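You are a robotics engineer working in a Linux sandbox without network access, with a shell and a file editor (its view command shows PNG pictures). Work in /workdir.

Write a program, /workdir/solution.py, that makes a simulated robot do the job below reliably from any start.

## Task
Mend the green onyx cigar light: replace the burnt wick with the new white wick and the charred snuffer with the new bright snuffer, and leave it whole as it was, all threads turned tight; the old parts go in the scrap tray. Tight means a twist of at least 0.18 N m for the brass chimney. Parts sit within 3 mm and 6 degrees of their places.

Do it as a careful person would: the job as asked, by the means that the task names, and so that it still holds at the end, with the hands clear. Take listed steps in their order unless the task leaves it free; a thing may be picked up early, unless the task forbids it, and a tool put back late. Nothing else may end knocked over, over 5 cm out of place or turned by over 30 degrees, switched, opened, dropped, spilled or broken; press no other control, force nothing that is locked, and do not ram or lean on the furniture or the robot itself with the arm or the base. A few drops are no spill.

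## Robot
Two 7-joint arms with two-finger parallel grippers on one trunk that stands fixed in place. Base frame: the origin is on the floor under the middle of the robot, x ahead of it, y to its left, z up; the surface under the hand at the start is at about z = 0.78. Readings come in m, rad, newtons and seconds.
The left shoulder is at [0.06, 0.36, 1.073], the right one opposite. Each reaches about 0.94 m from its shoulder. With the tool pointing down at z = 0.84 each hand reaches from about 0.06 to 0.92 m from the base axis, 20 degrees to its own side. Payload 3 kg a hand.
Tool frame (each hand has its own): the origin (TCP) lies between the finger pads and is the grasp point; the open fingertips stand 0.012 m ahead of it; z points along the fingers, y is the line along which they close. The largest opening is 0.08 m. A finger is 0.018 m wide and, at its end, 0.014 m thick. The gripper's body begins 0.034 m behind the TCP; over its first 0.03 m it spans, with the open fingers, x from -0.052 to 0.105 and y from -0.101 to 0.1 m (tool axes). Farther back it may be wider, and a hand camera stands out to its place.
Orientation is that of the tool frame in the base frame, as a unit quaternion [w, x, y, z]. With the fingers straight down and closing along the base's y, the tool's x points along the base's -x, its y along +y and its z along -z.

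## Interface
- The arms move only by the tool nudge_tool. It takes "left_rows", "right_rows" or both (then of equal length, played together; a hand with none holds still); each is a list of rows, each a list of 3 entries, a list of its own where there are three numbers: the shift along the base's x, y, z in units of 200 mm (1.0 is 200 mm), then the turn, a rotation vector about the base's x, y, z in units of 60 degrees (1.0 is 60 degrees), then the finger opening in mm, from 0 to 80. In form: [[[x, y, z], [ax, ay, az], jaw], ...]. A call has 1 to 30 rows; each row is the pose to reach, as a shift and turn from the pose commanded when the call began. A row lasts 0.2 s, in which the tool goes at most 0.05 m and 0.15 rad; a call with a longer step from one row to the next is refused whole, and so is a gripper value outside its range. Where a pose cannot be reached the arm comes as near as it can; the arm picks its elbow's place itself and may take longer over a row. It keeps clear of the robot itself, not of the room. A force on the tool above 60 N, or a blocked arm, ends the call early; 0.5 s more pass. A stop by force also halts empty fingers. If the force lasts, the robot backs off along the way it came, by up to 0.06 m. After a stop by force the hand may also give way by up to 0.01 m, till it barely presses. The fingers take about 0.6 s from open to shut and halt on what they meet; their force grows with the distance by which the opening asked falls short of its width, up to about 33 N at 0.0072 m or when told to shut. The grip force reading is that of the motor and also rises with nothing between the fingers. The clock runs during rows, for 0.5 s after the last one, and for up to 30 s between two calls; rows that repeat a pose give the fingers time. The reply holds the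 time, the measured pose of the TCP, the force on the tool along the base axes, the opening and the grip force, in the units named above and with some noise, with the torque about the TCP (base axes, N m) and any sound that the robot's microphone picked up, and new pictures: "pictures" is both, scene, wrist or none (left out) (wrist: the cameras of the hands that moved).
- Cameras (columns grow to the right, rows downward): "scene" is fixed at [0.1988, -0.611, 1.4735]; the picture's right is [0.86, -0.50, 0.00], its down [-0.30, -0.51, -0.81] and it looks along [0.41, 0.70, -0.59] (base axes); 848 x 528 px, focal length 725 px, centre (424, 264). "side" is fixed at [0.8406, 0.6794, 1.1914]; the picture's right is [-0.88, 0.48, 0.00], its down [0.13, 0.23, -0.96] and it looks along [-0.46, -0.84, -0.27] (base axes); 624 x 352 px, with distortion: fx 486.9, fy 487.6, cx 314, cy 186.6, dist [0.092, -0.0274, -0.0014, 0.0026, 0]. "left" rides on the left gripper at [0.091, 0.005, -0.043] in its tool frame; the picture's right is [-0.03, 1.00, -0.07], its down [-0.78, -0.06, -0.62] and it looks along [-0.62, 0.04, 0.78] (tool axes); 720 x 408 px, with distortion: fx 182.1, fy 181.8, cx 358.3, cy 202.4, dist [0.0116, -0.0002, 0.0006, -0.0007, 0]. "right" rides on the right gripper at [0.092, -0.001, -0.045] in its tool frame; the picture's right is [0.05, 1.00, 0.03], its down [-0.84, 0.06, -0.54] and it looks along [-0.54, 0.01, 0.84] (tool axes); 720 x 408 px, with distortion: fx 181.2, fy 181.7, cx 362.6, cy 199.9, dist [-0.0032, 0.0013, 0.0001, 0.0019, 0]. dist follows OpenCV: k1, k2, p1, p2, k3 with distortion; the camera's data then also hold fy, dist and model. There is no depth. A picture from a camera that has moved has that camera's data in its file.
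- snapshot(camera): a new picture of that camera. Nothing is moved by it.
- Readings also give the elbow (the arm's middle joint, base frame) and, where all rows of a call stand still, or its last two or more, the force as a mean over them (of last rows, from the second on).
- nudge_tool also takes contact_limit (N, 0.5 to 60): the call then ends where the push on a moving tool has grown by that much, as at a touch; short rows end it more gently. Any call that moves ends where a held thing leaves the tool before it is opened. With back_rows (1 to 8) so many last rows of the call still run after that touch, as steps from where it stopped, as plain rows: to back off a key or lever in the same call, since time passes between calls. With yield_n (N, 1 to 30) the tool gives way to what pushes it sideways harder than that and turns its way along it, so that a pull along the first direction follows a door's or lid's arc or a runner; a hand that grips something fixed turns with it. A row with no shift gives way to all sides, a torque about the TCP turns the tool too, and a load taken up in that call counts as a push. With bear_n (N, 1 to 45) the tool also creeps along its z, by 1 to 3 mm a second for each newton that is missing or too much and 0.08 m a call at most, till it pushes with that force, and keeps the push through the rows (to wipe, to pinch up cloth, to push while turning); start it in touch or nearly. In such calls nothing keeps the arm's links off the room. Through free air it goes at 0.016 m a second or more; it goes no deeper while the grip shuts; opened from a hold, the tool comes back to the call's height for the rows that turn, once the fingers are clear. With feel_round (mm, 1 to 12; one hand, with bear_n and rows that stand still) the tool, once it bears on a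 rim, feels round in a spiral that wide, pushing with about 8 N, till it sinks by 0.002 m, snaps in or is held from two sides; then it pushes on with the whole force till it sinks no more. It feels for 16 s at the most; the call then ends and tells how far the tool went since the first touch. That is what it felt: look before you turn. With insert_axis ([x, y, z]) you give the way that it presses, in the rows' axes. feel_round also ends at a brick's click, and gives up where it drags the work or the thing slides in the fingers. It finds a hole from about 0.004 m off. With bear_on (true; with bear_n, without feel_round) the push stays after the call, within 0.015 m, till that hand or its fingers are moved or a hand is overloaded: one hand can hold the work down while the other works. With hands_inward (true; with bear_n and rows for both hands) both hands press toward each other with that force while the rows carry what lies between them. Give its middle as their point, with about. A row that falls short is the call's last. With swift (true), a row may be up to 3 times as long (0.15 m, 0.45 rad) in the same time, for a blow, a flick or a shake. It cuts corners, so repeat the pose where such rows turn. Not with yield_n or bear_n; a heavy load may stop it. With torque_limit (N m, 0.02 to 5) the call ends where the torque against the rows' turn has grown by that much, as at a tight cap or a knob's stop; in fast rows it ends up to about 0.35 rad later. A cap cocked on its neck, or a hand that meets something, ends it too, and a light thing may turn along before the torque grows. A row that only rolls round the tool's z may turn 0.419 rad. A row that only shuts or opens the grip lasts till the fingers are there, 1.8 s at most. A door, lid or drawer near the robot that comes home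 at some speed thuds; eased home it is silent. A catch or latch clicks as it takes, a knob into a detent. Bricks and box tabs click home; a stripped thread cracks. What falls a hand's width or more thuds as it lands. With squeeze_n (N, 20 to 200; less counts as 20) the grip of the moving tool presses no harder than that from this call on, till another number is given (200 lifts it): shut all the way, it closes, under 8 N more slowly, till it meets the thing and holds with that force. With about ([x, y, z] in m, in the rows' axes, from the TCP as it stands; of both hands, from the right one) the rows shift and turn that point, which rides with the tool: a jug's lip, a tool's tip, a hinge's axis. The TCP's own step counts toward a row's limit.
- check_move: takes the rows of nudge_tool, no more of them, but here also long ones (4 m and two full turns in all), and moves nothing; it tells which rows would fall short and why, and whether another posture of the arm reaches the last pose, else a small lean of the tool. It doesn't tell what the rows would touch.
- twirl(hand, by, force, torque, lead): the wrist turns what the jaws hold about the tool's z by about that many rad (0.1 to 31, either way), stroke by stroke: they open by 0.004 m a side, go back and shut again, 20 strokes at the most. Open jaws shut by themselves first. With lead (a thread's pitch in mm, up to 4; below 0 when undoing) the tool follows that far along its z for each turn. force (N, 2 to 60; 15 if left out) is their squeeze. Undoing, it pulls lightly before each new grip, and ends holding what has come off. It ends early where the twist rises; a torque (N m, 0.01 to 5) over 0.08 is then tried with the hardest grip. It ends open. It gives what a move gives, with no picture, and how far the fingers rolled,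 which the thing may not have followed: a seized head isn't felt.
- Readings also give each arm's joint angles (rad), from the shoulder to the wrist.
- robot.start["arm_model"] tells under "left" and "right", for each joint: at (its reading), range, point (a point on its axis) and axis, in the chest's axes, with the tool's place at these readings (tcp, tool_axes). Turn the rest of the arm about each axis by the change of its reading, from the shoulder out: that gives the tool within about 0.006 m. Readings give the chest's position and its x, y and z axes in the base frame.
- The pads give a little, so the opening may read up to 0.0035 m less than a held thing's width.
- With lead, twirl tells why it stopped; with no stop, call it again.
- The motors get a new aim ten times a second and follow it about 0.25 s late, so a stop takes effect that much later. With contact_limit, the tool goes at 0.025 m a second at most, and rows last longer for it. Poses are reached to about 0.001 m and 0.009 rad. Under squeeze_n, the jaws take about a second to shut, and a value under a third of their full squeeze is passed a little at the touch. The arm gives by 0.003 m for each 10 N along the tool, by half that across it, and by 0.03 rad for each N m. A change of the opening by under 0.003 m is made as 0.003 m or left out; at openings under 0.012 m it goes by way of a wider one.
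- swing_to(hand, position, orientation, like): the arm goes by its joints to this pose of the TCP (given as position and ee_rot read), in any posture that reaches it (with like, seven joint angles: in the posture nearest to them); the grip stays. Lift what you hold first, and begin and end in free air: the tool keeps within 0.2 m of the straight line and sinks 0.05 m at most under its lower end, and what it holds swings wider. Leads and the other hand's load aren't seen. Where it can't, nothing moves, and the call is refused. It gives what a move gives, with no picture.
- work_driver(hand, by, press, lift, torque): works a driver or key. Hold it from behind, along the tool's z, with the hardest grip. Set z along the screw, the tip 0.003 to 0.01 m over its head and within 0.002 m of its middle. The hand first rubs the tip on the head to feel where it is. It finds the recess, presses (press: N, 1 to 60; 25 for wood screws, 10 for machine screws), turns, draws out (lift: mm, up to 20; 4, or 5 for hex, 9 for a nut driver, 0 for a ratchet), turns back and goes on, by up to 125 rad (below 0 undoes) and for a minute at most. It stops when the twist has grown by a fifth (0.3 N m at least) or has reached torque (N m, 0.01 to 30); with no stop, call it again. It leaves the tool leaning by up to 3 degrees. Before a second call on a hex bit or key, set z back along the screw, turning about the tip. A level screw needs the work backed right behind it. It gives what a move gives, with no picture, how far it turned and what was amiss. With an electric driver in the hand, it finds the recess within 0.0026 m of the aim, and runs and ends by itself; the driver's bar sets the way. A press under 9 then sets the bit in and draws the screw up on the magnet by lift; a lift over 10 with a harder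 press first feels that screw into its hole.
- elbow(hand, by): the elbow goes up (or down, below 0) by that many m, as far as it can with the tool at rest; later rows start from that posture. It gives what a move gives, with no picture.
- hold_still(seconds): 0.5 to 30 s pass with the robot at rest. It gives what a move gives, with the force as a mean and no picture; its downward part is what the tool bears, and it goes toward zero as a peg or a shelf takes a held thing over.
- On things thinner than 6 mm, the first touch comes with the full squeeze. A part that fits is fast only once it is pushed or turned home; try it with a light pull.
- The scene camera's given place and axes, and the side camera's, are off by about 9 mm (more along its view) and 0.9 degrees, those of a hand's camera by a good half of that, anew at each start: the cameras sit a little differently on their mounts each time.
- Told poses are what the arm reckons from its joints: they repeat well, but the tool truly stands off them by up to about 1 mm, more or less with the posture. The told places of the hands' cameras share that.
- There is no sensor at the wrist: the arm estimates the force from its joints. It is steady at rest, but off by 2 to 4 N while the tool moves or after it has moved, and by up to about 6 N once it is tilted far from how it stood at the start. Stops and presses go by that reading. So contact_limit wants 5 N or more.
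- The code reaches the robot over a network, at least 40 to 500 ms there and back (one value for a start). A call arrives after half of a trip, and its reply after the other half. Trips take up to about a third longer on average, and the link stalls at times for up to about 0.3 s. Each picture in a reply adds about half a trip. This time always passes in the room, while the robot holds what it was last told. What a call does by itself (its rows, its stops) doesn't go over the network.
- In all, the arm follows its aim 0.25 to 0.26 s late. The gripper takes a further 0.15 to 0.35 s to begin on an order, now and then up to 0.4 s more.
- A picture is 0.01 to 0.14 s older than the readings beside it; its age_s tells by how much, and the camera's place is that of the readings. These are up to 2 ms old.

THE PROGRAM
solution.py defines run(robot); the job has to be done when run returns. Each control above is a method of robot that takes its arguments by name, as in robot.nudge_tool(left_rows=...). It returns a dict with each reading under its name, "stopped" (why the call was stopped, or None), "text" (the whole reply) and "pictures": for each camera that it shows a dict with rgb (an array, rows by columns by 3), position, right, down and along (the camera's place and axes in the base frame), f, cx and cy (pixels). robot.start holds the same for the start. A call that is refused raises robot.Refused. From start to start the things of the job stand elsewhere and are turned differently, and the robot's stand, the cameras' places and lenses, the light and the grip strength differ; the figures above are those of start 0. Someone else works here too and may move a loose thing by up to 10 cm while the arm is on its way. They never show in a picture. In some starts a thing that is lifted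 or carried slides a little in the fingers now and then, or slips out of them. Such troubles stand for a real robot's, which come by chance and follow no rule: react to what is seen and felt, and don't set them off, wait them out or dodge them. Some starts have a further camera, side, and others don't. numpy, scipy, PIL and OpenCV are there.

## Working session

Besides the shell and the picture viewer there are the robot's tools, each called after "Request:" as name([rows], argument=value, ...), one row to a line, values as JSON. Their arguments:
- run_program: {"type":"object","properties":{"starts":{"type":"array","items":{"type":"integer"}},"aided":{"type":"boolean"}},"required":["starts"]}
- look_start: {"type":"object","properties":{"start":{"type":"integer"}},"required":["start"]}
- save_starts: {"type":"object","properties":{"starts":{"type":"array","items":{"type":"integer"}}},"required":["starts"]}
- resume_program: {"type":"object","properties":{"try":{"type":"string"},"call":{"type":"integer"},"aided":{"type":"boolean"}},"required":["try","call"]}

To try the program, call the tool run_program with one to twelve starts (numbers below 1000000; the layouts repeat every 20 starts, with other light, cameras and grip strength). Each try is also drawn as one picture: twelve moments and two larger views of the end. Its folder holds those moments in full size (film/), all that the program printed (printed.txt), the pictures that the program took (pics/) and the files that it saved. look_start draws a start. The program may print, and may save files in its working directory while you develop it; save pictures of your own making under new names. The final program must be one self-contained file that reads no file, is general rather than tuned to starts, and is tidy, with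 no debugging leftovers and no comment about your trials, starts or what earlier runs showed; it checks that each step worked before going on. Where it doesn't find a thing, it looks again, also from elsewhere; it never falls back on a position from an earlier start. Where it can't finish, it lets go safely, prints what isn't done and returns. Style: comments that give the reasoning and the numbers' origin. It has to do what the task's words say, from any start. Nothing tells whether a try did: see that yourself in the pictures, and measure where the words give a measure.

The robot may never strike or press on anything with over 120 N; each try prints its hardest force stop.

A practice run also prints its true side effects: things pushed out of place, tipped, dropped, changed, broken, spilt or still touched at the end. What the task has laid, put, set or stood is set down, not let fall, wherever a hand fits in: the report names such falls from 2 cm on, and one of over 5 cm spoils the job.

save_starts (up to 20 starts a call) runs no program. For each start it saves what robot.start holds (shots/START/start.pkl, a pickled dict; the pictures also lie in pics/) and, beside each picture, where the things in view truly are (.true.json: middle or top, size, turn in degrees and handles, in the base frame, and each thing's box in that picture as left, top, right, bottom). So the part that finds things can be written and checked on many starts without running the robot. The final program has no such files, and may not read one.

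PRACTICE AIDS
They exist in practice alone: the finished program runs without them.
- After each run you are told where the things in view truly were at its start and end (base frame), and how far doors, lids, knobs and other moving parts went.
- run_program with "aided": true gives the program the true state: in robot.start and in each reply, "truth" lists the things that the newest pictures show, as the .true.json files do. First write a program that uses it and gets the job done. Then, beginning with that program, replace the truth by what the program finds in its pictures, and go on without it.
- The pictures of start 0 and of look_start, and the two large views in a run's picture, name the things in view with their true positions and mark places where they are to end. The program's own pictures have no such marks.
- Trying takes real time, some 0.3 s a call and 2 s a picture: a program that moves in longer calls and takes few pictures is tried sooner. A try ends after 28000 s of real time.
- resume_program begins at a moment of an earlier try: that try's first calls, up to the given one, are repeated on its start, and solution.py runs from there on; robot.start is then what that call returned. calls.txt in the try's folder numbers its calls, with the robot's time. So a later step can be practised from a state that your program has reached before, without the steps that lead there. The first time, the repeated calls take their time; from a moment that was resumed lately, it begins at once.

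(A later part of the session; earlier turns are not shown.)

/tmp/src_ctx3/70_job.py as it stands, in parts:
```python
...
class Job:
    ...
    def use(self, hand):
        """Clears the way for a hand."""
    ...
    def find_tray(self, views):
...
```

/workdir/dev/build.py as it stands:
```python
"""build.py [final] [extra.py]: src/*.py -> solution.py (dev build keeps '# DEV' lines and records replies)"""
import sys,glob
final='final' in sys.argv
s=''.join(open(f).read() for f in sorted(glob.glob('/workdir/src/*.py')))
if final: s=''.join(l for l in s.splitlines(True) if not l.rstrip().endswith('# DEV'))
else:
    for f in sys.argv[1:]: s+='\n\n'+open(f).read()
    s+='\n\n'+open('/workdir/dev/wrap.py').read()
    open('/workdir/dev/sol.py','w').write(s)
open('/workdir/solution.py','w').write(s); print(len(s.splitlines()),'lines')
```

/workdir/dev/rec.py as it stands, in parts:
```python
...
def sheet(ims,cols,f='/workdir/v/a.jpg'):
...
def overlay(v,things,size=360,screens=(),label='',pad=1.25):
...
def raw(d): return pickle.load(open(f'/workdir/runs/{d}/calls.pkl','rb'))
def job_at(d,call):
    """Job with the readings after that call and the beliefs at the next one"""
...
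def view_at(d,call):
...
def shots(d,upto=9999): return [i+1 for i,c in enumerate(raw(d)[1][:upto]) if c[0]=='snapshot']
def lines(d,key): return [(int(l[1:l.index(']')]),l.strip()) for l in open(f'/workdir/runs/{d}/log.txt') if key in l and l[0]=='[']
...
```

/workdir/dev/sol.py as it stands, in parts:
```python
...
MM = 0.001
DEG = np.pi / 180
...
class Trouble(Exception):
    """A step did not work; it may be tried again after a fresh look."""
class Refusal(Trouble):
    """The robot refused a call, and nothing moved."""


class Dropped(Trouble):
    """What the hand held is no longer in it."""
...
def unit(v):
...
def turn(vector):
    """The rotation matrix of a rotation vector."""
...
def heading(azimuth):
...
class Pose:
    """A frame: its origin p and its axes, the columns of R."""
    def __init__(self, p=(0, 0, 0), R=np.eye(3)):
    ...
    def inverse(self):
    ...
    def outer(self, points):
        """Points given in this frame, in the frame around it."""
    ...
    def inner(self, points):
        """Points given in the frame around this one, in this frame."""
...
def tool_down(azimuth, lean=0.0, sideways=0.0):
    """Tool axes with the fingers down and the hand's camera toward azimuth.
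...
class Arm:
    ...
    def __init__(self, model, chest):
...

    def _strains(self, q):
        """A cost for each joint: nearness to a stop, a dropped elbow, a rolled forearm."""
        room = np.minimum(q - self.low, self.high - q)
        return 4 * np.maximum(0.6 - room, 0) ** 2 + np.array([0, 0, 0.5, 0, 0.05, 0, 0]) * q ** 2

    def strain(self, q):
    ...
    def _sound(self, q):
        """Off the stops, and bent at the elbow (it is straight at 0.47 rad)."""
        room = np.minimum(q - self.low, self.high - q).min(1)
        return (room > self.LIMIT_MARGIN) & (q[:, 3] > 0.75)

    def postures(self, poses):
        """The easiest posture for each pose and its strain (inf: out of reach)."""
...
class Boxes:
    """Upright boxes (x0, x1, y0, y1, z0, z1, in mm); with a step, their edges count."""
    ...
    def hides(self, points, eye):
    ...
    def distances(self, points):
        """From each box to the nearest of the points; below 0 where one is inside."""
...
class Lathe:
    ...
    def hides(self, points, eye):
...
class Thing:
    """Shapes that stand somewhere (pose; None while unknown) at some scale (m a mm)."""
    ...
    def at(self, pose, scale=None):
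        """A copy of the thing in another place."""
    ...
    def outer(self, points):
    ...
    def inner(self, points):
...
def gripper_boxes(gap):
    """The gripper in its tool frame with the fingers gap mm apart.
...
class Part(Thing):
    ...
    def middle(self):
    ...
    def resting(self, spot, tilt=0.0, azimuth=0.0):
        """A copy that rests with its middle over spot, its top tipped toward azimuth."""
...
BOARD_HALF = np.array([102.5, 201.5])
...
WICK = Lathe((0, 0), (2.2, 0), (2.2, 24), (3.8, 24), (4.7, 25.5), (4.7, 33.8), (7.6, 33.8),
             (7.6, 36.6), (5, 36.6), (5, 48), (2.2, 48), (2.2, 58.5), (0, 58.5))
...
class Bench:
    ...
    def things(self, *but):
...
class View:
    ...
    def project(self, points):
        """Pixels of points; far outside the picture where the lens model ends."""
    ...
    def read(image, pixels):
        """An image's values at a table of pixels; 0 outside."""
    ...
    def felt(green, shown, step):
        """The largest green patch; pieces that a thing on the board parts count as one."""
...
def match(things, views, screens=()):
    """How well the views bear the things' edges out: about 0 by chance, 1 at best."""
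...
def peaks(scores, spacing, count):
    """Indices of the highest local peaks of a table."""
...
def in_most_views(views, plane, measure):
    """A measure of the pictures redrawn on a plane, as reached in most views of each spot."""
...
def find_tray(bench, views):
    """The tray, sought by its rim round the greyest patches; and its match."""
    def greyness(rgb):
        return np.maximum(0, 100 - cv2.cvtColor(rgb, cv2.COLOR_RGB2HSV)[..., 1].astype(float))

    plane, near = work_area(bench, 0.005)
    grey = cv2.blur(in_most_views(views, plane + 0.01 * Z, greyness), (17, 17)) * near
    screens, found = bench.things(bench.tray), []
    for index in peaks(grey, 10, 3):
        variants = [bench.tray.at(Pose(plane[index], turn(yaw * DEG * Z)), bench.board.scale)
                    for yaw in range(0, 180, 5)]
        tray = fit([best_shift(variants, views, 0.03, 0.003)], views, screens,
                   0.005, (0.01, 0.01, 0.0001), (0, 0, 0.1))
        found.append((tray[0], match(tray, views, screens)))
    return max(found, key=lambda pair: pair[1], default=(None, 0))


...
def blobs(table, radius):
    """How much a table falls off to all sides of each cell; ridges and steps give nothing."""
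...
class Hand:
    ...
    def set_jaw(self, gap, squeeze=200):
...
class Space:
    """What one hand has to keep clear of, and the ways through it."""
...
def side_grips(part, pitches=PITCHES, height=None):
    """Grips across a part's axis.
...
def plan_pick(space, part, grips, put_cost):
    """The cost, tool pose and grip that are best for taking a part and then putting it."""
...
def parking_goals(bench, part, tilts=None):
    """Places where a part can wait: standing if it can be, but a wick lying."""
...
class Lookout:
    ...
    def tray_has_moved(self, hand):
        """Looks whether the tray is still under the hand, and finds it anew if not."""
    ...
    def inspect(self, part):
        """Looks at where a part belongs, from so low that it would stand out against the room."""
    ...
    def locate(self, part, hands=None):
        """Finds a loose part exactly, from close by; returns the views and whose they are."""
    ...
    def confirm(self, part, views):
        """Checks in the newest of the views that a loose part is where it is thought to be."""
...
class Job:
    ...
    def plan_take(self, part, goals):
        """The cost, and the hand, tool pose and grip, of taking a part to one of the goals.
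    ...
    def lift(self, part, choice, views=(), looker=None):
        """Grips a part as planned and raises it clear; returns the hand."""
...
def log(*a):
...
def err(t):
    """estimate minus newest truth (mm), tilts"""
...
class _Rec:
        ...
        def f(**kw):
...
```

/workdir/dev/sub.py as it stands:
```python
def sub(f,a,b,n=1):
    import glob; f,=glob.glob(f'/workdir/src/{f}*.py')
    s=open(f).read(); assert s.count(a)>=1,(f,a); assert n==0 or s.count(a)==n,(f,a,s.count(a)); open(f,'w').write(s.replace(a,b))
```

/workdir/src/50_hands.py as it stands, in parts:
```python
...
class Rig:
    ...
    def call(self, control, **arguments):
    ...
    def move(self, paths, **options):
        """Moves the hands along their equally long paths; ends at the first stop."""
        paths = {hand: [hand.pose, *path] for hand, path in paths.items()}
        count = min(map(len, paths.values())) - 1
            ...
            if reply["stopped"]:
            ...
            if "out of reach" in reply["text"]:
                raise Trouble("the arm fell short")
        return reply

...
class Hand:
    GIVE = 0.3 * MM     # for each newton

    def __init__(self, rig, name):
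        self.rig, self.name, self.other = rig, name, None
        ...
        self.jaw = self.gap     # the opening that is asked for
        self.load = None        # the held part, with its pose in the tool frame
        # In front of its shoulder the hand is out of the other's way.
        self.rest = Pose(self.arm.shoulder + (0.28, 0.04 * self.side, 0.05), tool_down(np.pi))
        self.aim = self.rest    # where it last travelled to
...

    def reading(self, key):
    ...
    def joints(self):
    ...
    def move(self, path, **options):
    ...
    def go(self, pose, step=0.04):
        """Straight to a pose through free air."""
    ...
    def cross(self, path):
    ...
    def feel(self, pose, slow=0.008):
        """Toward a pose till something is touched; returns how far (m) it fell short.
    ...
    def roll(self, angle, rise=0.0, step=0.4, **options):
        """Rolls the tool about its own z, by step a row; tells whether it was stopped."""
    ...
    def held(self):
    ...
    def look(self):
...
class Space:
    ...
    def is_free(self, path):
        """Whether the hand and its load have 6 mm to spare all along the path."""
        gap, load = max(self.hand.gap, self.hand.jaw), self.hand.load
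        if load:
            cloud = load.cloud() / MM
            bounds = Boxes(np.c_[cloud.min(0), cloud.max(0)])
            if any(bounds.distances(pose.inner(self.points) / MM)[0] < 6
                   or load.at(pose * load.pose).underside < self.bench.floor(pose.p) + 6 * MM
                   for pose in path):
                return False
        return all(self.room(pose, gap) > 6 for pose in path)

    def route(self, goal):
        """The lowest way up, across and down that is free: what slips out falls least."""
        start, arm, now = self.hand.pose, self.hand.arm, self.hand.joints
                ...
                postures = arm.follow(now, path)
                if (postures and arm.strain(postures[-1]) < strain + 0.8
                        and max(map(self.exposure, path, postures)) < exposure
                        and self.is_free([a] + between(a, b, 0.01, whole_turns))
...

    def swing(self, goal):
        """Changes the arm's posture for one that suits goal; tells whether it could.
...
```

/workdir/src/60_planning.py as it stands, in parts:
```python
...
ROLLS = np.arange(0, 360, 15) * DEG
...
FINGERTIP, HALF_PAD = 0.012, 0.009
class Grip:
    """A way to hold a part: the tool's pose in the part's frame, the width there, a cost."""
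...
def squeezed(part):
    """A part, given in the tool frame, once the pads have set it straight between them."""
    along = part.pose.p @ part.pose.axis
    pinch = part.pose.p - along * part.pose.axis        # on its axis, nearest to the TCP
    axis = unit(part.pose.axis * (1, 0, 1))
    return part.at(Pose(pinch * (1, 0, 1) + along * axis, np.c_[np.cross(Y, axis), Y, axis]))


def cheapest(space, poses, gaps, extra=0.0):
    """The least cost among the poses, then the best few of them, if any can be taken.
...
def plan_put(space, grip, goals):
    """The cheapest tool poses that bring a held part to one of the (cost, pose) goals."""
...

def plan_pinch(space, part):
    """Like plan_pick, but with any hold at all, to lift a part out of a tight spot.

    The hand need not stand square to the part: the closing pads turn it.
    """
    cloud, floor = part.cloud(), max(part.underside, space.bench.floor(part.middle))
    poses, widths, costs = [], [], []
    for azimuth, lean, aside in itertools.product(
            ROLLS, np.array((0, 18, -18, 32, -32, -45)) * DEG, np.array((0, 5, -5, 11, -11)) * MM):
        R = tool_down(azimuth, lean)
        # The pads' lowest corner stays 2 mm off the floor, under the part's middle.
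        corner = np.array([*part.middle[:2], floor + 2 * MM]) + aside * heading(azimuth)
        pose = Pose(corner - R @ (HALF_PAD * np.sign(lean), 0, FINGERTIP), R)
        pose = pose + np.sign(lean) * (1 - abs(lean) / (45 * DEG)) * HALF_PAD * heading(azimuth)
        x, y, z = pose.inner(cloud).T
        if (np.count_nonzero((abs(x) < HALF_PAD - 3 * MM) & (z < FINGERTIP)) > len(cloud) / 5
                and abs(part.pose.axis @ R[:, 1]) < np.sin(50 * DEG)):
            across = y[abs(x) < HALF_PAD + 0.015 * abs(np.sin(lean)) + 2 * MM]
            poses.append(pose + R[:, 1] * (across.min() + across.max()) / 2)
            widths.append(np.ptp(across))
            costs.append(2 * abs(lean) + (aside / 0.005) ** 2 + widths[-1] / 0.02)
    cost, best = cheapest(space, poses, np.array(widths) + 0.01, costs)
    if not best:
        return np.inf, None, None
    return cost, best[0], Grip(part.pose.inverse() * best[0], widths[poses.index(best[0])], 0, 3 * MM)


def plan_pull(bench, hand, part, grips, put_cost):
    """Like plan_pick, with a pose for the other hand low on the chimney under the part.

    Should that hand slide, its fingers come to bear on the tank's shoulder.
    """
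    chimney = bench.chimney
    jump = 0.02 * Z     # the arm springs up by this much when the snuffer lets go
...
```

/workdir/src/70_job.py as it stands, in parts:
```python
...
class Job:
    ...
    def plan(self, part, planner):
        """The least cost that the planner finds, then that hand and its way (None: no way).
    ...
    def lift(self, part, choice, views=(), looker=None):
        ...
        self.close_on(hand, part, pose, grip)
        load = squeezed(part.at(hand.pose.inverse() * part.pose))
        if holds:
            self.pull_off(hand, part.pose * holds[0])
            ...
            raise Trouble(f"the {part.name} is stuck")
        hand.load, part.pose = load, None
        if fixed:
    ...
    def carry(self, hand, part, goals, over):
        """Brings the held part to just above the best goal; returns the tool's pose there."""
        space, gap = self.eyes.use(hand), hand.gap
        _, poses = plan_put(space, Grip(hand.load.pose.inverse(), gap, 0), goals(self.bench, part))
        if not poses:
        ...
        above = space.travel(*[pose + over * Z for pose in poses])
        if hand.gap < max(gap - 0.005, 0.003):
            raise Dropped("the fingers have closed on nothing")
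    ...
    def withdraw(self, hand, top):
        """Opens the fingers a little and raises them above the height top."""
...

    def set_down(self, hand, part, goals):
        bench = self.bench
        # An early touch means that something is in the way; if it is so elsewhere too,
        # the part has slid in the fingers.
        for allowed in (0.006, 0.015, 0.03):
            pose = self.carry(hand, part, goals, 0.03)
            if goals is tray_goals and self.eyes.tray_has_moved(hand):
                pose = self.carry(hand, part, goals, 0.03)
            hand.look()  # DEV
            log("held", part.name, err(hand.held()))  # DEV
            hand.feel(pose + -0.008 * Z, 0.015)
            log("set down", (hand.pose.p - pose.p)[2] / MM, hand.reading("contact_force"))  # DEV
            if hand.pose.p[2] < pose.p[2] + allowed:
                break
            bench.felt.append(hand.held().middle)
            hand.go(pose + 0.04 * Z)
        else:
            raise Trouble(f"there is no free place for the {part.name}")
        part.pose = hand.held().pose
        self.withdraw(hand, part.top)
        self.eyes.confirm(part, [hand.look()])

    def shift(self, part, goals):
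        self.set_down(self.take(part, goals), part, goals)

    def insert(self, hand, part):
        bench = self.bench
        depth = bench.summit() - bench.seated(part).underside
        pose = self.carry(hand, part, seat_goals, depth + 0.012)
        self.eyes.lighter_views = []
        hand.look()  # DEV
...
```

```bash
cd /workdir && cat > /tmp/e.py <<'E'
from sub import sub
# tray search
sub('47','''    """The tray, sought by its rim round the greyest patches; and its match."""''','''    """The tray, sought by its rim round the greyest patches on and off the board; its match."""''')
sub('47','''    grey = cv2.blur(in_most_views(views, plane + 0.01 * Z, greyness), (17, 17)) * near
    screens, found = bench.things(bench.tray), []
    for index in peaks(grey, 10, 3):
''','''    on_board = (abs(bench.board.inner(plane)[..., :2]) < BOARD_HALF).all(-1)
    grey = in_most_views(views, plane + 0.01 * Z, greyness)
    screens, found = bench.things(bench.tray), []
    # Walls and floor are grey too, so off the board only a patch of the tray's size counts.
    for index in (peaks(cv2.blur(grey * on_board, (17, 17)), 10, 2)
                  + peaks(blobs(grey, 10) * near * ~on_board, 10, 3)):
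''')
# postures
sub('20','''        return 4 * np.maximum(0.6 - room, 0) ** 2 + np.array([0, 0, 0.5, 0, 0.05, 0, 0]) * q ** 2
''','''        return 4 * np.maximum(0.6 - room, 0) ** 2 + np.array([0, 0, 0.5, 0, 0.05, 0, 0]) * q ** 2
''')
sub('20','''    def _strains(self, q):
        """A cost for each joint: nearness to a stop, a dropped elbow, a rolled forearm."""
        room = np.minimum(q - self.low, self.high - q)
        return 4 * np.maximum(0.6 - room, 0) ** 2 + np.array([0, 0, 0.5, 0, 0.05, 0, 0]) * q ** 2
''','''    def _room(self, q):
        """How far each joint may still go. Straight moves roll the forearm by 2.2 rad at most."""
        room = np.minimum(q - self.low, self.high - q)
        room[..., 4] = 2.2 - abs(q[..., 4])
        return room

    def _strains(self, q):
        """A cost for each joint: nearness to a stop, a dropped elbow, a rolled forearm."""
        return (4 * np.maximum(0.6 - self._room(q), 0) ** 2
                + np.array([0, 0, 0.5, 0, 0.05, 0, 0]) * q ** 2)
''')
sub('20','''        room = np.minimum(q - self.low, self.high - q).min(1)
        return (room > self.LIMIT_MARGIN) & (q[:, 3] > 0.75)''','''        return (self._room(q).min(1) > self.LIMIT_MARGIN) & (q[:, 3] > 0.75)''')
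s=open('/workdir/src/50_hands.py').read()
a=s.index('    def swing(self')
s=s[:a]+'''    def unwind(self):
        """Swings the arm into its easiest posture; high up, as a swing may sag by 5 cm."""
        hand = self.hand
        log("swing")  # DEV
        level = self.bench.board.pose.p[2] + self.CLUTTER_HEIGHT + 0.1
        with contextlib.suppress(Refusal):
            hand.go(hand.pose + max(0, level - hand.pose.p[2]) * Z)
        hand.rig.call("swing_to", hand=hand.name, position=hand.rest.p.tolist(),
                      orientation=np.roll(Rotation.from_matrix(hand.rest.R).as_quat(), 1).tolist(),
                      like=hand.arm.postures([hand.rest])[0][0].tolist())

    def travel(self, *goals):
        """Takes the hand through free air to the first goal that it has a way to; returns it."""
        hand = self.hand
        if abs(hand.joints[2]) > 0.6:       # the elbow has drifted down to one side
            with contextlib.suppress(Refusal):
                hand.rig.call("elbow", hand=hand.name, by=0.2)
        for unwound in (False, True):
            for slack, hand.aim in itertools.product((0.8, 3), goals):
                path = self.route(hand.aim, slack)
                if path:
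                    hand.cross(path)
                    return hand.aim
            if not unwound:
                self.unwind()
        raise Trouble(f"the {hand.name} hand found no way")
'''
open('/workdir/src/50_hands.py','w').write(s)
sub('50','''    def route(self, goal):
        """The lowest way up, across and down that is free: what slips out falls least."""''','''    def route(self, goal, slack):
        """The lowest way up, across and down that is free: what slips out falls least.

        The arm may end with slack more strain than in its easiest posture there.
        """''')
sub('50','strain + 0.8\n','strain + slack\n')
sub('50','raise Trouble("the arm fell short")','raise Refusal("the arm fell short")')
sub('10','"""The robot refused a call, and nothing moved."""','"""The robot would not or could not make a move."""')
sub('50','''        """Whether the hand and its load have 6 mm to spare all along the path."""
        gap, load = max(self.hand.gap, self.hand.jaw), self.hand.load
        if load:
            cloud = load.cloud() / MM
            bounds = Boxes(np.c_[cloud.min(0), cloud.max(0)])
            if any(bounds.distances(pose.inner(self.points) / MM)[0] < 6
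                   or load.at(pose * load.pose).underside < self.bench.floor(pose.p) + 6 * MM
                   for pose in path):
''','''        """Whether the hand and its load, even if that slides down, keep 6 mm off all things."""
        gap, load = max(self.hand.gap, self.hand.jaw), self.hand.load
        if load:
            cloud = load.cloud() / MM
            bounds = Boxes(np.c_[cloud.min(0), cloud.max(0)])
            if any(bounds.distances(pose.inner(self.points) / MM)[0] < 6
                   or load.at(pose * load.pose).underside < self.bench.floor(pose.p) + 6 * MM
                   for pose in [pose + -Hand.SLIDE * Z for pose in path] + path):
''')
sub('50','''    GIVE = 0.3 * MM     # for each newton
''','''    GIVE = 0.3 * MM     # for each newton
    SLIDE = 0.017       # m: the most that a held part can slide, from a snuffer's rim to its knob
''')
sub('50','''        self.load = None        # the held part, with its pose in the tool frame
''','''        self.load = None        # the held part, with its pose in the tool frame
        self.load_gap = 0.0     # the opening at which it was taken
''')
sub('70','hand.load, part.pose = load, None','hand.load, hand.load_gap, part.pose = load, gap, None')
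sub('70','''        load = squeezed(part.at(hand.pose.inverse() * part.pose))
''','''        load, gap = squeezed(part.at(hand.pose.inverse() * part.pose)), hand.gap
''')
sub('70','''        space, gap = self.eyes.use(hand), hand.gap
        _, poses = plan_put(space, Grip(hand.load.pose.inverse(), gap, 0), goals(self.bench, part))''','''        space, grip = self.eyes.use(hand), Grip(hand.load.pose.inverse(), hand.load_gap, 0)
        _, poses = plan_put(space, grip, goals(self.bench, part))''')
sub('70','if hand.gap < max(gap - 0.005, 0.003):','if hand.gap < 0.0015:')
s=open('/workdir/src/70_job.py').read()
a=s.index('    def set_down(self'); b=s.index('    def shift(self')
s=s[:a]+'''    def set_down(self, hand, part, goals):
        """Lowers the held part at one of the goals till it touches, and lets it go.

        An early touch means that something is in the way; if it comes just as
        early in the next place, the part has slid down in the fingers.
        """
        bench, before = self.bench, 0.0
        for _ in range(4):
            pose = self.carry(hand, part, goals, 0.035)
            if goals is tray_goals and self.eyes.tray_has_moved(hand):
                pose = self.carry(hand, part, goals, 0.035)
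            hand.look()  # DEV
            log("held", part.name, err(hand.held()))  # DEV
            early = hand.feel(pose + -0.003 * Z, 0.012) - 0.003
            log("set down", early / MM, hand.reading("contact_force"))  # DEV
            if early < 0.006:
                break
            if abs(early - before) < 0.003:
                bench.felt.pop()
                break
            bench.felt.append(hand.held().middle)
            before = early
            hand.go(pose + 0.04 * Z)
        else:
            raise Trouble(f"there is no free place for the {part.name}")
        part.pose = hand.held().pose + -early * Z
        self.withdraw(hand, part.top)
        self.eyes.confirm(part, [hand.look()])

'''+s[b:]
open('/workdir/src/70_job.py','w').write(s)
sub('70','''        pose = self.carry(hand, part, seat_goals, depth + 0.012)
''','''        pose = self.carry(hand, part, seat_goals, depth + Hand.SLIDE + 0.007)
        if abs(hand.gap - hand.load_gap) > 0.002:
            raise Trouble(f"the {part.name} has slid in the fingers")
''')
# pinch
sub('60','''    along = part.pose.p @ part.pose.axis
    pinch = part.pose.p - along * part.pose.axis        # on its axis, nearest to the TCP
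    axis = unit(part.pose.axis * (1, 0, 1))
    return part.at(Pose(pinch * (1, 0, 1) + along * axis, np.c_[np.cross(Y, axis), Y, axis]))
''','''    foot, axis = part.pose.p, part.pose.axis
    if abs(axis[1]) > 0.9:      # held by its ends
        height, straight, side = part.lathe.top * part.scale / 2, np.sign(axis[1]) * Y, X
    else:
        height, straight, side = -foot @ axis, unit(axis * (1, 0, 1)), Y
    return part.at(Pose((foot + height * axis) * (1, 0, 1) - height * straight,
                        np.c_[np.cross(side, straight), side, straight]))
''')
s=open('/workdir/src/60_planning.py').read()
a=s.index('def plan_pinch('); b=s.index('def plan_pull(')
s=s[:a]+'''def plan_pinch(space, part):
    """Like plan_pick, but with any hold at all, to lift a part out of a tight spot.

    It may be taken far from its middle, from end to end, or askew: the closing
    pads turn it.
    """
    cloud, floor = part.cloud(), max(part.underside, space.bench.floor(part.middle))
    poses, widths, costs = [], [], []
    for azimuth, lean, aside in itertools.product(
            ROLLS + np.arctan2(*part.pose.axis[1::-1]), np.array((0, 18, -18, 32, -32, -45)) * DEG,
            np.arange(-0.4, 0.41, 0.1) * part.lathe.top * part.scale):
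        R = tool_down(azimuth, lean)
        skew = np.arcsin(min(abs(part.pose.axis @ R[:, 1]), 1)) / DEG
        # The pads' lowest corner stays 2 mm off the floor.
        corner = np.array([*part.middle[:2], floor + 2 * MM]) + aside * heading(azimuth)
        pose = Pose(corner - R @ (HALF_PAD * np.sign(lean), 0, FINGERTIP), R)
        pose = pose + np.sign(lean) * (1 - abs(lean) / (45 * DEG)) * HALF_PAD * heading(azimuth)
        x, _, z = pose.inner(part.outer(np.arange(part.lathe.top)[:, None] * Z)).T
        # At least 5 mm of the part's axis have to lie between the pads.
        if np.count_nonzero((abs(x) < HALF_PAD - 3 * MM) & (z < FINGERTIP - 2 * MM)) >= 5:
            x, y, _ = pose.inner(cloud).T
            across = y[abs(x) < HALF_PAD + 0.015 * abs(np.sin(lean)) + 4 * MM]
            if np.ptp(across) < 0.07 and not 50 < skew < 85:
                poses.append(pose + R[:, 1] * (across.min() + across.max()) / 2)
                widths.append(np.ptp(across))
                costs.append(2 * abs(lean) + abs(aside) / 0.003 + widths[-1] / 0.015)
    cost, best = cheapest(space, poses, np.array(widths) + 0.01, costs)
    if not best:
        return np.inf, None, None
    return cost, best[0], Grip(part.pose.inverse() * best[0], widths[poses.index(best[0])], 0, 2 * MM)


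'''+s[b:]
open('/workdir/src/60_planning.py','w').write(s)
E
dev/py /tmp/e.py; python3 dev/build.py; cat > /tmp/a.py <<'E'
from rec import *
for d in ['037_start%d'%i for i in (11,17,18,6,3,13)]:
    j=job_at(d,17); b=j.bench; V=[view_at(d,s) for s in shots(d,17)[-6:]]; t=time.time()
    T=[t for t in raw(d)[0]['truth'] if t['name']=='scrap tray'][0]; tr,s=find_tray(b,V); print(d,round(s,2),(tr.pose.p-T['centre'])[:2]/MM,time.time()-t)
j=job_at('037_start6',139); b=j.bench; p=b.new_wick; t=time.time()
c,ch=j.plan(p,lambda s:plan_pinch(s,p)); print(c,time.time()-t,p.inner(ch[1].p),ch[1].axis,ch[2].width)
E
dev/py /tmp/a.py
```

```text
2104 lines
037_start11 0.81 [-0.49  0.47] 3.455916166305542
037_start17 0.84 [-1.34 -1.12] 3.490199089050293
037_start18 0.81 [ 1.03 -0.21] 3.7009546756744385
037_start6 0.84 [-0.94 -3.4 ] 3.490724802017212
037_start3 0.69 [-1.62 -5.99] 3.7673676013946533
037_start13 0.76 [ 0.32 -2.94] 4.4557435512542725
[0] plan white wick right 5.12
5.116854133159022 0.6572420597076416 [-6.97  0.   29.4 ] [ 0.  0. -1.] 0.05883793152181614
```

```bash
cd /workdir && cat > /tmp/e.py <<'E'
from sub import sub
sub('60','abs(aside) / 0.003 + widths[-1] / 0.015)','abs(aside) / 0.004 + widths[-1] / 0.02 + (skew / 35) ** 2)')
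E
dev/py /tmp/e.py; python3 dev/build.py; cat > dev/fuzz.py <<'E'
from rec import *
import sol; sol.ECHO=False
rng=np.random.default_rng(int(sys.argv[1])); N=int(sys.argv[2]); res={}
for d in ['037_start%d'%i for i in (6,14,13,4)]:
    c=lines(d,'absent white')[0][0]
    j=job_at(d,c); b=j.bench
    for p in (b.new_wick,b.collar,b.chimney,b.new_snuffer):
        keep=p.pose; n=0
        while n<N:
            spot=b.lighter.outer([*rng.normal((-25,0),55,2),0]); spot[2]=b.floor(spot); tilt=rng.choice([t for t in p.rests if not(p is b.new_wick and t==0)])
            q=p.resting(spot,tilt*DEG,rng.uniform(0,6.28)); C=q.cloud()
            if np.ptp(b.floor(C))>1e-4 or cKDTree(np.vstack([t.cloud() for t in b.things(p)])).query(C)[0].min()<.0035 or b.lighter.hides(q.middle[None],q.middle+Z)[0] or b.board.hides(q.middle[None],q.middle+Z)[0]: continue
            n+=1; p.pose=q.pose
            c1=j.plan_take(p,seat_goals)[0]; kind='direct'
            if c1>9:
                c2=j.plan_take(p,parking_goals)[0]; c3=j.plan(p,lambda s:plan_pinch(s,p))[0]
                kind='NONE' if min(c1,c2,c3)==np.inf else 'direct' if min(c2,c3)+7>=c1 else 'pinch' if c3+3.5<c2 else 'park'
                if kind=='NONE' or min(c1,c2,c3)>20: print(d,p.name,tilt,b.lighter.inner(q.middle).round(),(q.pose.axis@b.lighter.pose.R).round(1),round(min(c1,c2,c3),1))
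            res.setdefault((p.name,int(tilt)),[]).append(kind)
        p.pose=keep
for k,v in sorted(res.items()): print(k,{x:v.count(x) for x in set(v)})
E
time dev/py dev/fuzz.py 0 12
```

```text
2104 lines
037_start6 white wick 90 [74. 72. -4.] [ 0.3 -0.9  0. ] 27.4
037_start6 white wick 90 [85. 10. -4.] [ 0.3 -0.9  0. ] 22.5
037_start6 white wick 90 [-11.  57.   8.] [ 0.8 -0.5  0. ] inf
037_start6 white wick 90 [144.  -4.  -4.] [-1.  -0.1  0. ] 21.9
037_start6 collar 90 [127.  57.  -3.] [-0.9  0.3  0. ] 21.0
037_start6 chimney 180 [ 86. -22.   6.] [-0. -0. -1.] 20.6
037_start6 chimney 90 [85. 52.  3.] [-0.  1.  0.] 27.6
037_start6 chimney 90 [ 91. -19.   3.] [-0.3  0.9  0. ] 25.0
037_start6 bright snuffer 117 [ 77. -53.   2.] [-0.2  0.9 -0.5] 24.9
037_start14 white wick 90 [-63. -21.   8.] [-0. -1.  0.] inf
037_start14 white wick 90 [ 91. -17.  -4.] [-0.7  0.7  0. ] 28.2
037_start14 white wick 90 [111. -67.  -4.] [-0.8 -0.6  0. ] 21.5
037_start14 white wick 90 [-65.  35.   8.] [0. 1. 0.] inf
037_start14 white wick 90 [98. -3. -4.] [0.1 1.  0. ] 30.1
037_start14 collar 0 [112.  25.  -5.] [0. 0. 1.] 27.1
037_start14 collar 90 [ 72. -39.  -3.] [ 0.9 -0.4  0. ] 31.8
037_start14 collar 0 [-68.  42.   7.] [0. 0. 1.] inf
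037_start14 collar 0 [96. 40. -5.] [0. 0. 1.] 26.4
037_start14 bright snuffer 57 [99. 64.  4.] [0.8 0.2 0.5] 20.0
037_start13 white wick 90 [ 84. -13.  -4.] [-0.4 -0.9  0. ] 23.4
037_start13 white wick 90 [ 72. -92.  -4.] [-0.2 -1.   0. ] 30.6
037_start13 white wick 90 [108. -48.  -4.] [ 0.9 -0.5  0. ] 21.8
037_start13 white wick 90 [118. -59.  -4.] [ 0.9 -0.5  0. ] 21.8
037_start13 white wick 90 [98.  6. -4.] [-0.4  0.9  0. ] 21.7
037_start13 collar 90 [-68. -26.   9.] [0.6 0.8 0. ] inf
037_start13 collar 90 [123. -24.  -3.] [0.4 0.9 0. ] 22.8
037_start13 chimney 90 [83. 35.  3.] [1.  0.1 0. ] 21.7
037_start13 chimney 180 [79. 15.  6.] [-0.  0. -1.] 22.0
037_start13 bright snuffer 117 [-23. -67.  14.] [ 0.9  0.1 -0.5] inf
037_start4 white wick 90 [-15. -56.   8.] [-0.9 -0.3  0. ] inf
037_start4 white wick 90 [ 94. -68.  -4.] [-1.   0.2  0. ] 20.3
037_start4 collar 0 [-55. 108.  10.] [0. 0. 1.] inf
037_start4 collar 90 [-72.  17.   9.] [ 0.7 -0.7  0. ] inf
037_start4 collar 0 [-57.   2.   7.] [0. 0. 1.] inf
037_start4 chimney 180 [106. -94.   6.] [ 0.  0. -1.] 21.2
037_start4 bright snuffer 117 [ 77. -19.   2.] [-0.3 -0.8 -0.5] 30.1
037_start4 bright snuffer 57 [82. -8.  4.] [-0.5 -0.7  0.5] 22.3
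('bright snuffer', 0) {'pinch': 1, 'direct': 16}
('bright snuffer', 57) {'pinch': 6, 'direct': 11}
('bright snuffer', 90) {'pinch': 2, 'direct': 2}
('bright snuffer', 117) {'NONE': 1, 'pinch': 8, 'direct': 1}
('chimney', 0) {'direct': 17}
('chimney', 90) {'pinch': 9, 'direct': 6}
('chimney', 180) {'pinch': 16}
('collar', 0) {'NONE': 3, 'pinch': 1, 'direct': 23}
('collar', 90) {'NONE': 2, 'pinch': 13, 'direct': 6}
('white wick', 90) {'NONE': 4, 'pinch': 32, 'direct': 12}
real	4m59.163s
user	4m56.637s
sys	0m0.128s
```

```bash
cd /workdir && cat > /tmp/e.py <<'E'
from sub import sub
sub('50','''        board = self.bench.board
        x, y, z = board.inner(np.vstack([pose.outer(gripper_boxes(0).cloud[::7] * MM),
                                         self.hand.arm.cloud(posture)])).T
''','''        board, points = self.bench.board, gripper_boxes(0).cloud[::7]
        body = pose.outer(points[points[:, 2] <= -34] * MM)
        x, y, z = board.inner(np.vstack([body, self.hand.arm.cloud(posture)])).T
''')
sub('60','''def parking_goals(bench, part, tilts=None):
    """Places where a part can wait: standing if it can be, but a wick lying."""
    tilts = tilts or ([90] if part.lathe is WICK else [tilt for tilt in part.rests if tilt <= 90])
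    return [(cost + (tilt - tilts[0]) / 10, part.resting(spot, tilt * DEG, azimuth).pose)
            for cost, spot in parking_spots(bench, part) for tilt in tilts
            for azimuth in (ROLLS[::3] if tilt % 180 else [0])]


def staging_goals(bench, part, tilts, hand, goals):
    """Parking places, each dearer by what it then costs to take the part on to its goals."""
    space, places = Space(bench, hand, part, others=[]), goals(bench, part)
    grips, put_cost = side_grips(part), lru_cache(lambda grip: plan_put(space, grip, places)[0])
    return [(cost + min(plan_pick(space, part.at(pose), grips, put_cost)[0], 30), pose)
            for cost, pose in parking_goals(bench, part, tilts)]
''','''def parking_goals(bench, part):
    """Places where a part can wait: standing if it can be, but a wick lying."""
    tilts = (90, 75, 105) if part.lathe is WICK else part.rests
    return [(cost + abs(tilt - tilts[0]) ** 0.5 / 2, part.resting(spot, tilt * DEG, azimuth).pose)
            for cost, spot in parking_spots(bench, part) for tilt in tilts
            for azimuth in (ROLLS[::3] if tilt % 180 else [0])]


def staging_goals(bench, part, hand, goals):
    """Parking places, each dearer by what it then costs to take the part on to its goals."""
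    space, places = Space(bench, hand, part, others=[]), goals(bench, part)
    grips, put_cost = side_grips(part), lru_cache(lambda grip: plan_put(space, grip, places)[0])
    return [(cost + min(plan_pick(space, part.at(pose), grips, put_cost)[0], 30), pose)
            for cost, pose in parking_goals(bench, part)]
''')
sub('70','''            first_cost, first, tilts = *self.plan_take(part, parking_goals), None
''','''            first_cost, first = self.plan_take(part, parking_goals)
''')
sub('70','''            if pinch_cost + self.DETOUR / 2 < first_cost:
                first_cost, first, tilts = pinch_cost, pinch, [part.pose.tilt / DEG]
''','''            if pinch_cost + self.DETOUR < first_cost:
                first_cost, first = pinch_cost, pinch
''')
sub('70','partial(staging_goals, tilts=tilts, hand=hand, goals=goals)','partial(staging_goals, hand=hand, goals=goals)')
E
dev/py /tmp/e.py; python3 dev/build.py; cat > /tmp/a.py <<'E'
from rec import *
import sol,inspect; sol.ECHO=False
cases=[(6,'new_wick',90,(-11,57),(.8,-.5)),(14,'new_wick',90,(-63,-21),(0,-1)),(14,'new_wick',90,(-65,35),(0,1)),(14,'collar',0,(-68,42),(1,0)),(13,'collar',90,(-68,-26),(.6,.8)),(13,'new_snuffer',117,(-23,-67),(.9,.1)),(4,'new_wick',90,(-15,-56),(-.9,-.3)),(4,'collar',0,(-55,108),(1,0)),(4,'collar',90,(-72,17),(.7,-.7)),(4,'collar',0,(-57,2),(1,0))]
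src=inspect.getsource(plan_pinch)
def variant(*pairs):
    s=src
    for a,b in pairs: assert a in s; s=s.replace(a,b)
    g=dict(vars(sol)); exec(s,g); return g['plan_pinch']
V=[plan_pinch,variant(('np.array(widths) + 0.01','np.array(widths) + 0.005')),variant(('np.array(widths) + 0.01','np.array(widths) + 0.005'),('(0, 18, -18, 32, -32, -45)','(0,9,-9,18,-18,25,-25,32,-32,-38,-45)'))]
for s,n,tilt,xy,ax in cases:
    d=f'037_start{s}'; j=job_at(d,lines(d,'absent white')[0][0]); b=j.bench; p=getattr(b,n)
    spot=b.lighter.outer([*xy,0]); spot[2]=b.floor(spot); p.pose=p.resting(spot,tilt*DEG,np.arctan2(ax[1],ax[0])+b.lighter.pose.yaw).pose
    o=[]
    for m in (5,2):
        Space.MARGINS=np.array([1]*6+[m]*7)
        o.append([f(Space(b,j.rig.right,p,others=[]),p)[0] for f in V])
    Space.MARGINS=np.array([1]*6+[5]*7)
    free=[q.name for q in b.parts if q is not p and np.isfinite(plan_pinch(Space(b,j.rig.right,p,q,others=[]),p)[0])]
    print(s,n,xy,np.array(o).ravel().round(1),free,'chimney at',b.lighter.inner(b.chimney.middle)[:2].round())
E
dev/py /tmp/a.py
```

```text
2104 lines
6 new_wick (-11, 57) [inf inf inf inf inf inf] [] chimney at [-99.  43.]
14 new_wick (-63, -21) [ inf 11.9 11.9  inf 11.6 11.6] ['chimney'] chimney at [-96.  19.]
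14 new_wick (-65, 35) [inf inf inf inf inf inf] ['chimney'] chimney at [-96.  19.]
14 collar (-68, 42) [inf inf 5.8 5.6 5.5 5.5] ['chimney'] chimney at [-96.  19.]
13 collar (-68, -26) [inf inf inf 8.4 6.9 6.9] ['chimney', 'bright snuffer'] chimney at [-97.  20.]
13 new_snuffer (-23, -67) [inf inf inf inf inf inf] [] chimney at [-97.  20.]
4 new_wick (-15, -56) [inf inf inf inf inf inf] [] chimney at [-97.  32.]
4 collar (-55, 108) [inf inf inf inf inf inf] [] chimney at [-97.  32.]
4 collar (-72, 17) [inf inf 5.  5.1 3.9 3.3] ['chimney'] chimney at [-97.  32.]
4 collar (-57, 2) [inf 4.7 4.7 5.  4.7 4. ] ['chimney'] chimney at [-97.  32.]
```

```bash
cd /workdir && cat > /tmp/e.py <<'E'
from sub import sub
sub('60','''    def __init__(self, pose, width, cost, least=None):
        self.pose, self.width, self.cost = pose, width, cost
        self.opening = width + 0.01             # leaves 5 mm on each side
''','''    def __init__(self, pose, width, cost, play=0.01, least=None):
        self.pose, self.width, self.cost, self.opening = pose, width, cost, width + play
''')
sub('60','''            ROLLS + np.arctan2(*part.pose.axis[1::-1]), np.array((0, 18, -18, 32, -32, -45)) * DEG,
''','''            ROLLS + np.arctan2(*part.pose.axis[1::-1]), np.arange(-45, 37, 9) * DEG,
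''')
sub('60','''    cost, best = cheapest(space, poses, np.array(widths) + 0.01, costs)
    if not best:
        return np.inf, None, None
    return cost, best[0], Grip(part.pose.inverse() * best[0], widths[poses.index(best[0])], 0, 2 * MM)
''','''    for play in (0.01, 0.005):
        cost, best = cheapest(space, poses, np.array(widths) + play, costs)
        if best:
            width = widths[poses.index(best[0])]
            return cost, best[0], Grip(part.pose.inverse() * best[0], width, 0, play, 2 * MM)
    return np.inf, None, None
''')
E
dev/py /tmp/e.py; python3 dev/build.py; cat > /tmp/a.py <<'E'
from rec import *
ims=[]
for s in (3,4,8,11,13,16):
    d=f'037_start{s}'; c=lines(d,'locate chimney')[0][0]; j=job_at(d,c)
    for k in shots(d,c)[-2:]:
        v=view_at(d,k); ch=j.bench.chimney; im=overlay(v,[ch],300,screens=[Thing('x',Boxes((-99,99,-99,99,-9,45)),pose=ch.pose)]); ims.append(im[::-1,::-1])
sheet(ims,6)
E
dev/py /tmp/a.py
```

```text
2105 lines
```

View /workdir/v/a.jpg

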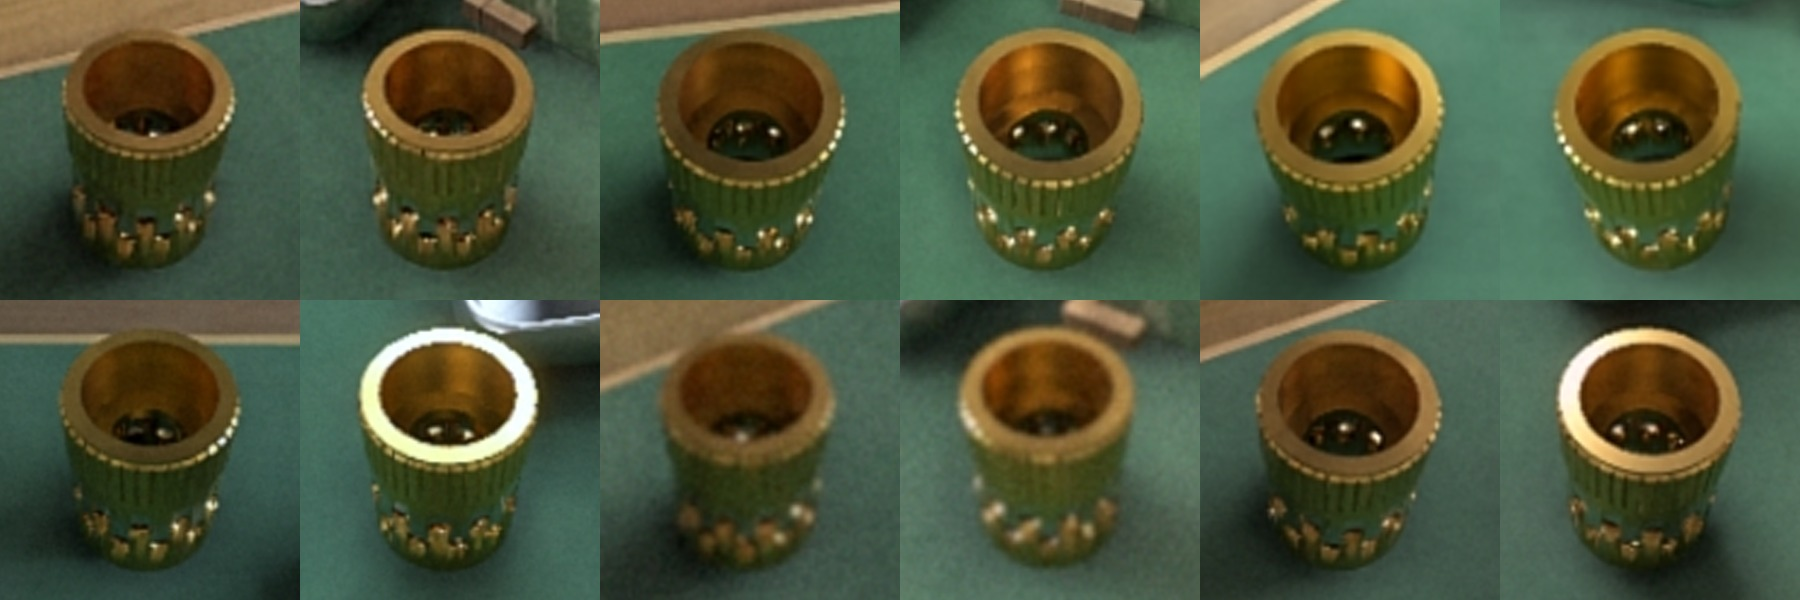

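```bash
cd /workdir && cat > /tmp/a.py <<'E'
from rec import *
def prof(ch,V):
    out=[]
    for v in V:
        e=ch.inner(v.pose.p); a=np.arctan2(e[1],e[0])
        P=ch.outer(np.array([14*heading(a+d*DEG) for d in range(-50,51,5)])+np.arange(0,38.1,1)[:,None,None]*Z)
        im=np.sqrt(v.read(v.rgb,v.project(P))+10.0)
        out.append(np.linalg.norm(im[2:]-im[:-2],axis=2).mean(1))
    return np.mean(out,0)
np.set_printoptions(precision=1)
print(np.arange(1,38)[::2])
for s in (3,4,8,11,13,16):
    d=f'037_start{s}'; c=lines(d,'locate chimney')[0][0]; j=job_at(d,c)
    print(prof(j.bench.chimney,[view_at(d,k) for k in shots(d,c)[-2:]])[::2])
    c=lines(d,'seat chimney')[0][0]; j=job_at(d,c)
    print(prof(j.bench.chimney,[view_at(d,k) for k in shots(d,c)[-2:]])[::2])
E
dev/py /tmp/a.py
cat > dev/x_drop.py <<'E'
# dev only: lets parts fall during carries to exercise recovery
DROPS=globals().get('DROPS') or 3
_carry=Job.carry; _cross=Hand.cross; _G={}
def _carry2(self,hand,part,goals,over):
    if 'rng' not in _G:
        _G['rng']=np.random.default_rng(int(self.rig.robot.start['pictures']['scene']['rgb'].astype(int).sum())%100000)
        names=[('charred snuffer',0),('chimney',0),('collar',0),('burnt wick',0),('white wick',1),('collar',1),('chimney',1),('bright snuffer',1)]
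        _G['todo']=[names[i] for i in _G['rng'].choice(8,DROPS,replace=False,p=np.array([1,2,1,1,1,1,2,1])/10)]; log('GREMLIN',_G['todo'])
    key=(part.name,int(goals is seat_goals))
    if key in _G['todo']: _G['todo'].remove(key); _G['armed']=hand
    return _carry(self,hand,part,goals,over)
def _cross2(self,path):
    if _G.get('armed') is self:
        _G['armed']=None; n=_G['rng'].integers(1,len(path)+1); self.move(path[:n]); j=self.jaw; self.set_jaw(self.gap+.004); self.jaw=j
        log('GREMLIN drop',self.load.name,n,len(path)); raise Dropped('gremlin')
    return _cross(self,path)
Job.carry=_carry2; Hand.cross=_cross2
E
```

```text
[ 1  3  5  7  9 11 13 15 17 19 21 23 25 27 29 31 33 35 37]
[1.4 0.8 1.2 1.3 1.7 2.6 2.1 1.3 2.3 1.4 0.8 0.5 0.5 0.4 0.3 0.3 0.7 4.6 1.5]
[1.2 0.9 1.3 0.7 1.9 1.7 1.5 1.6 1.6 1.7 1.  0.8 0.7 0.5 0.4 0.4 0.5 1.9 4.2]
[0.9 0.7 0.9 1.2 1.5 1.7 1.8 1.6 1.8 1.9 0.7 0.6 0.5 0.3 0.3 0.5 2.2 3.  2.6]
[1.3 1.5 1.7 1.6 2.9 3.6 2.4 2.4 3.2 1.7 1.3 0.9 0.9 0.4 0.4 0.3 0.4 4.6 3. ]
[1.2 0.8 1.  1.3 1.6 1.6 1.9 1.6 1.4 1.4 0.8 0.5 0.4 0.2 0.2 0.6 2.6 2.6 1.7]
[1.4 1.  1.  0.8 2.  1.5 1.8 2.1 1.3 1.6 1.3 0.7 1.1 0.5 0.3 0.4 0.5 2.5 5.9]
[0.7 1.  1.4 1.6 2.  2.3 1.5 1.4 1.7 1.  0.9 0.4 0.4 0.3 0.3 0.4 1.9 4.1 5.5]
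[0.9 1.3 1.1 0.9 2.2 1.3 1.8 2.4 1.3 1.8 1.2 0.7 1.  0.5 0.4 0.3 0.6 1.7 5.8]
[1.4 0.7 0.9 1.2 1.4 1.3 1.5 1.6 1.4 1.2 0.6 0.5 0.3 0.3 0.3 0.4 1.3 2.1 1. ]
[1.1 1.  1.1 0.7 1.3 1.  1.  1.3 0.8 1.1 0.9 0.7 0.5 0.4 0.3 0.3 0.7 1.6 4.3]
[0.7 0.8 1.2 1.1 1.1 2.  1.4 1.2 1.5 1.2 0.6 0.5 0.4 0.2 0.3 0.4 2.1 3.5 2.5]
[1.5 1.1 1.  1.  1.4 1.4 1.6 1.3 1.6 1.7 1.  0.7 0.8 0.6 0.4 0.4 0.6 2.2 4.6]
```

```bash
cd /workdir && cat > /tmp/e.py <<'E'
from sub import sub
sub('35','''    def resting(self, spot''','''    def end_for_end(self):
        return self.at(self.pose * Pose(self.lathe.top * self.scale * Z, turn(np.pi * Y)))

    def resting(self, spot''')
sub('35','(14.6, 26), (0, 90, 180)','(14.6, 26), (0, 90)')
sub('47','''def likeness(bench''','''def beading(chimney, views):
    """How rough the chimney looks 6 to 15 mm over its foot: beads make it 3 times as rough."""
    total = 0
    for view in views:
        facing = np.arctan2(*chimney.inner(view.pose.p)[1::-1])
        arc = np.array([14 * heading(facing + angle * DEG) for angle in range(-50, 51, 5)])
        pixels = view.project(chimney.outer(arc + np.arange(6, 16)[:, None, None] * Z))
        band = np.sqrt(view.read(view.rgb, pixels) + 10.0)
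        total += np.linalg.norm(band[2:] - band[:-2], axis=2).mean()
    return total


def likeness(bench''')
sub('65','''            if score > self.SURE:
                part.pose = seen.pose
''','''            if score > self.SURE:
                if part is bench.chimney:
                    seen = max(seen, seen.end_for_end(), key=partial(beading, views=views))
                    log("beads", beading(seen, views), beading(seen.end_for_end(), views), err(seen))  # DEV
                part.pose = seen.pose
''')
sub('65','''            # A ring looks much alike both ways up: in doubt it has stayed as it was.
''','''            # In doubt it has stayed as it was.
''')
sub('60','''def parking_goals(bench, part):
    """Places where a part can wait: standing if it can be, but a wick lying."""
    tilts = (90, 75, 105) if part.lathe is WICK else part.rests
''','''def parking_goals(bench, part, tilts=None):
    """Places where a part can wait: standing if it can be, but a wick lying."""
    tilts = tilts or ((90, 75, 105) if part.lathe is WICK else part.rests)
''')
sub('60','if tilt % 180 else','if tilt else')
sub('60','''    cloud, floor = part.cloud(), max(part.underside, space.bench.floor(part.middle))
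''','''    cloud = part.cloud()
    # The pads' lowest corner reaches 8 mm under its middle, but stays 2 mm off the floor.
    low = max(part.middle[2] - 8 * MM, space.bench.floor(part.middle) + 2 * MM)
''')
sub('60','''        # The pads' lowest corner stays 2 mm off the floor.
        corner = np.array([*part.middle[:2], floor + 2 * MM]) + aside''','''        corner = np.array([*part.middle[:2], low]) + aside''')
sub('70','''        cost, choice = self.plan_take(part, goals)
        if detours and cost > self.DETOUR + 2:
            first_cost, first = self.plan_take(part, parking_goals)
            pinch_cost, pinch = self.plan(part, lambda space: plan_pinch(space, part))
            if pinch_cost + self.DETOUR < first_cost:
                first_cost, first = pinch_cost, pinch
            if first_cost + self.DETOUR < cost:
''','''        if part.pose.tilt > 150 * DEG:      # no hand can turn it right over, so it is laid down first
            part.pose, lying = part.end_for_end().pose, partial(parking_goals, tilts=(90, 60))
            self.set_down(self.lift(part, self.plan_take(part, lying)[1], views, looker), part, lying)
            views, looker = self.eyes.locate(part)
        cost, choice = self.plan_take(part, goals)
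        if detours and cost > self.DETOUR + 2:
            first_cost, first = self.plan_take(part, parking_goals)
            pinch_cost, pinch = self.plan(part, lambda space: plan_pinch(space, part))
            if pinch_cost + self.DETOUR < first_cost:
                first_cost, first = pinch_cost, pinch
            if first_cost + self.DETOUR < cost:
''')
E
dev/py /tmp/e.py; python3 dev/build.py dev/x_drop.py
```

```text
2147 lines
```

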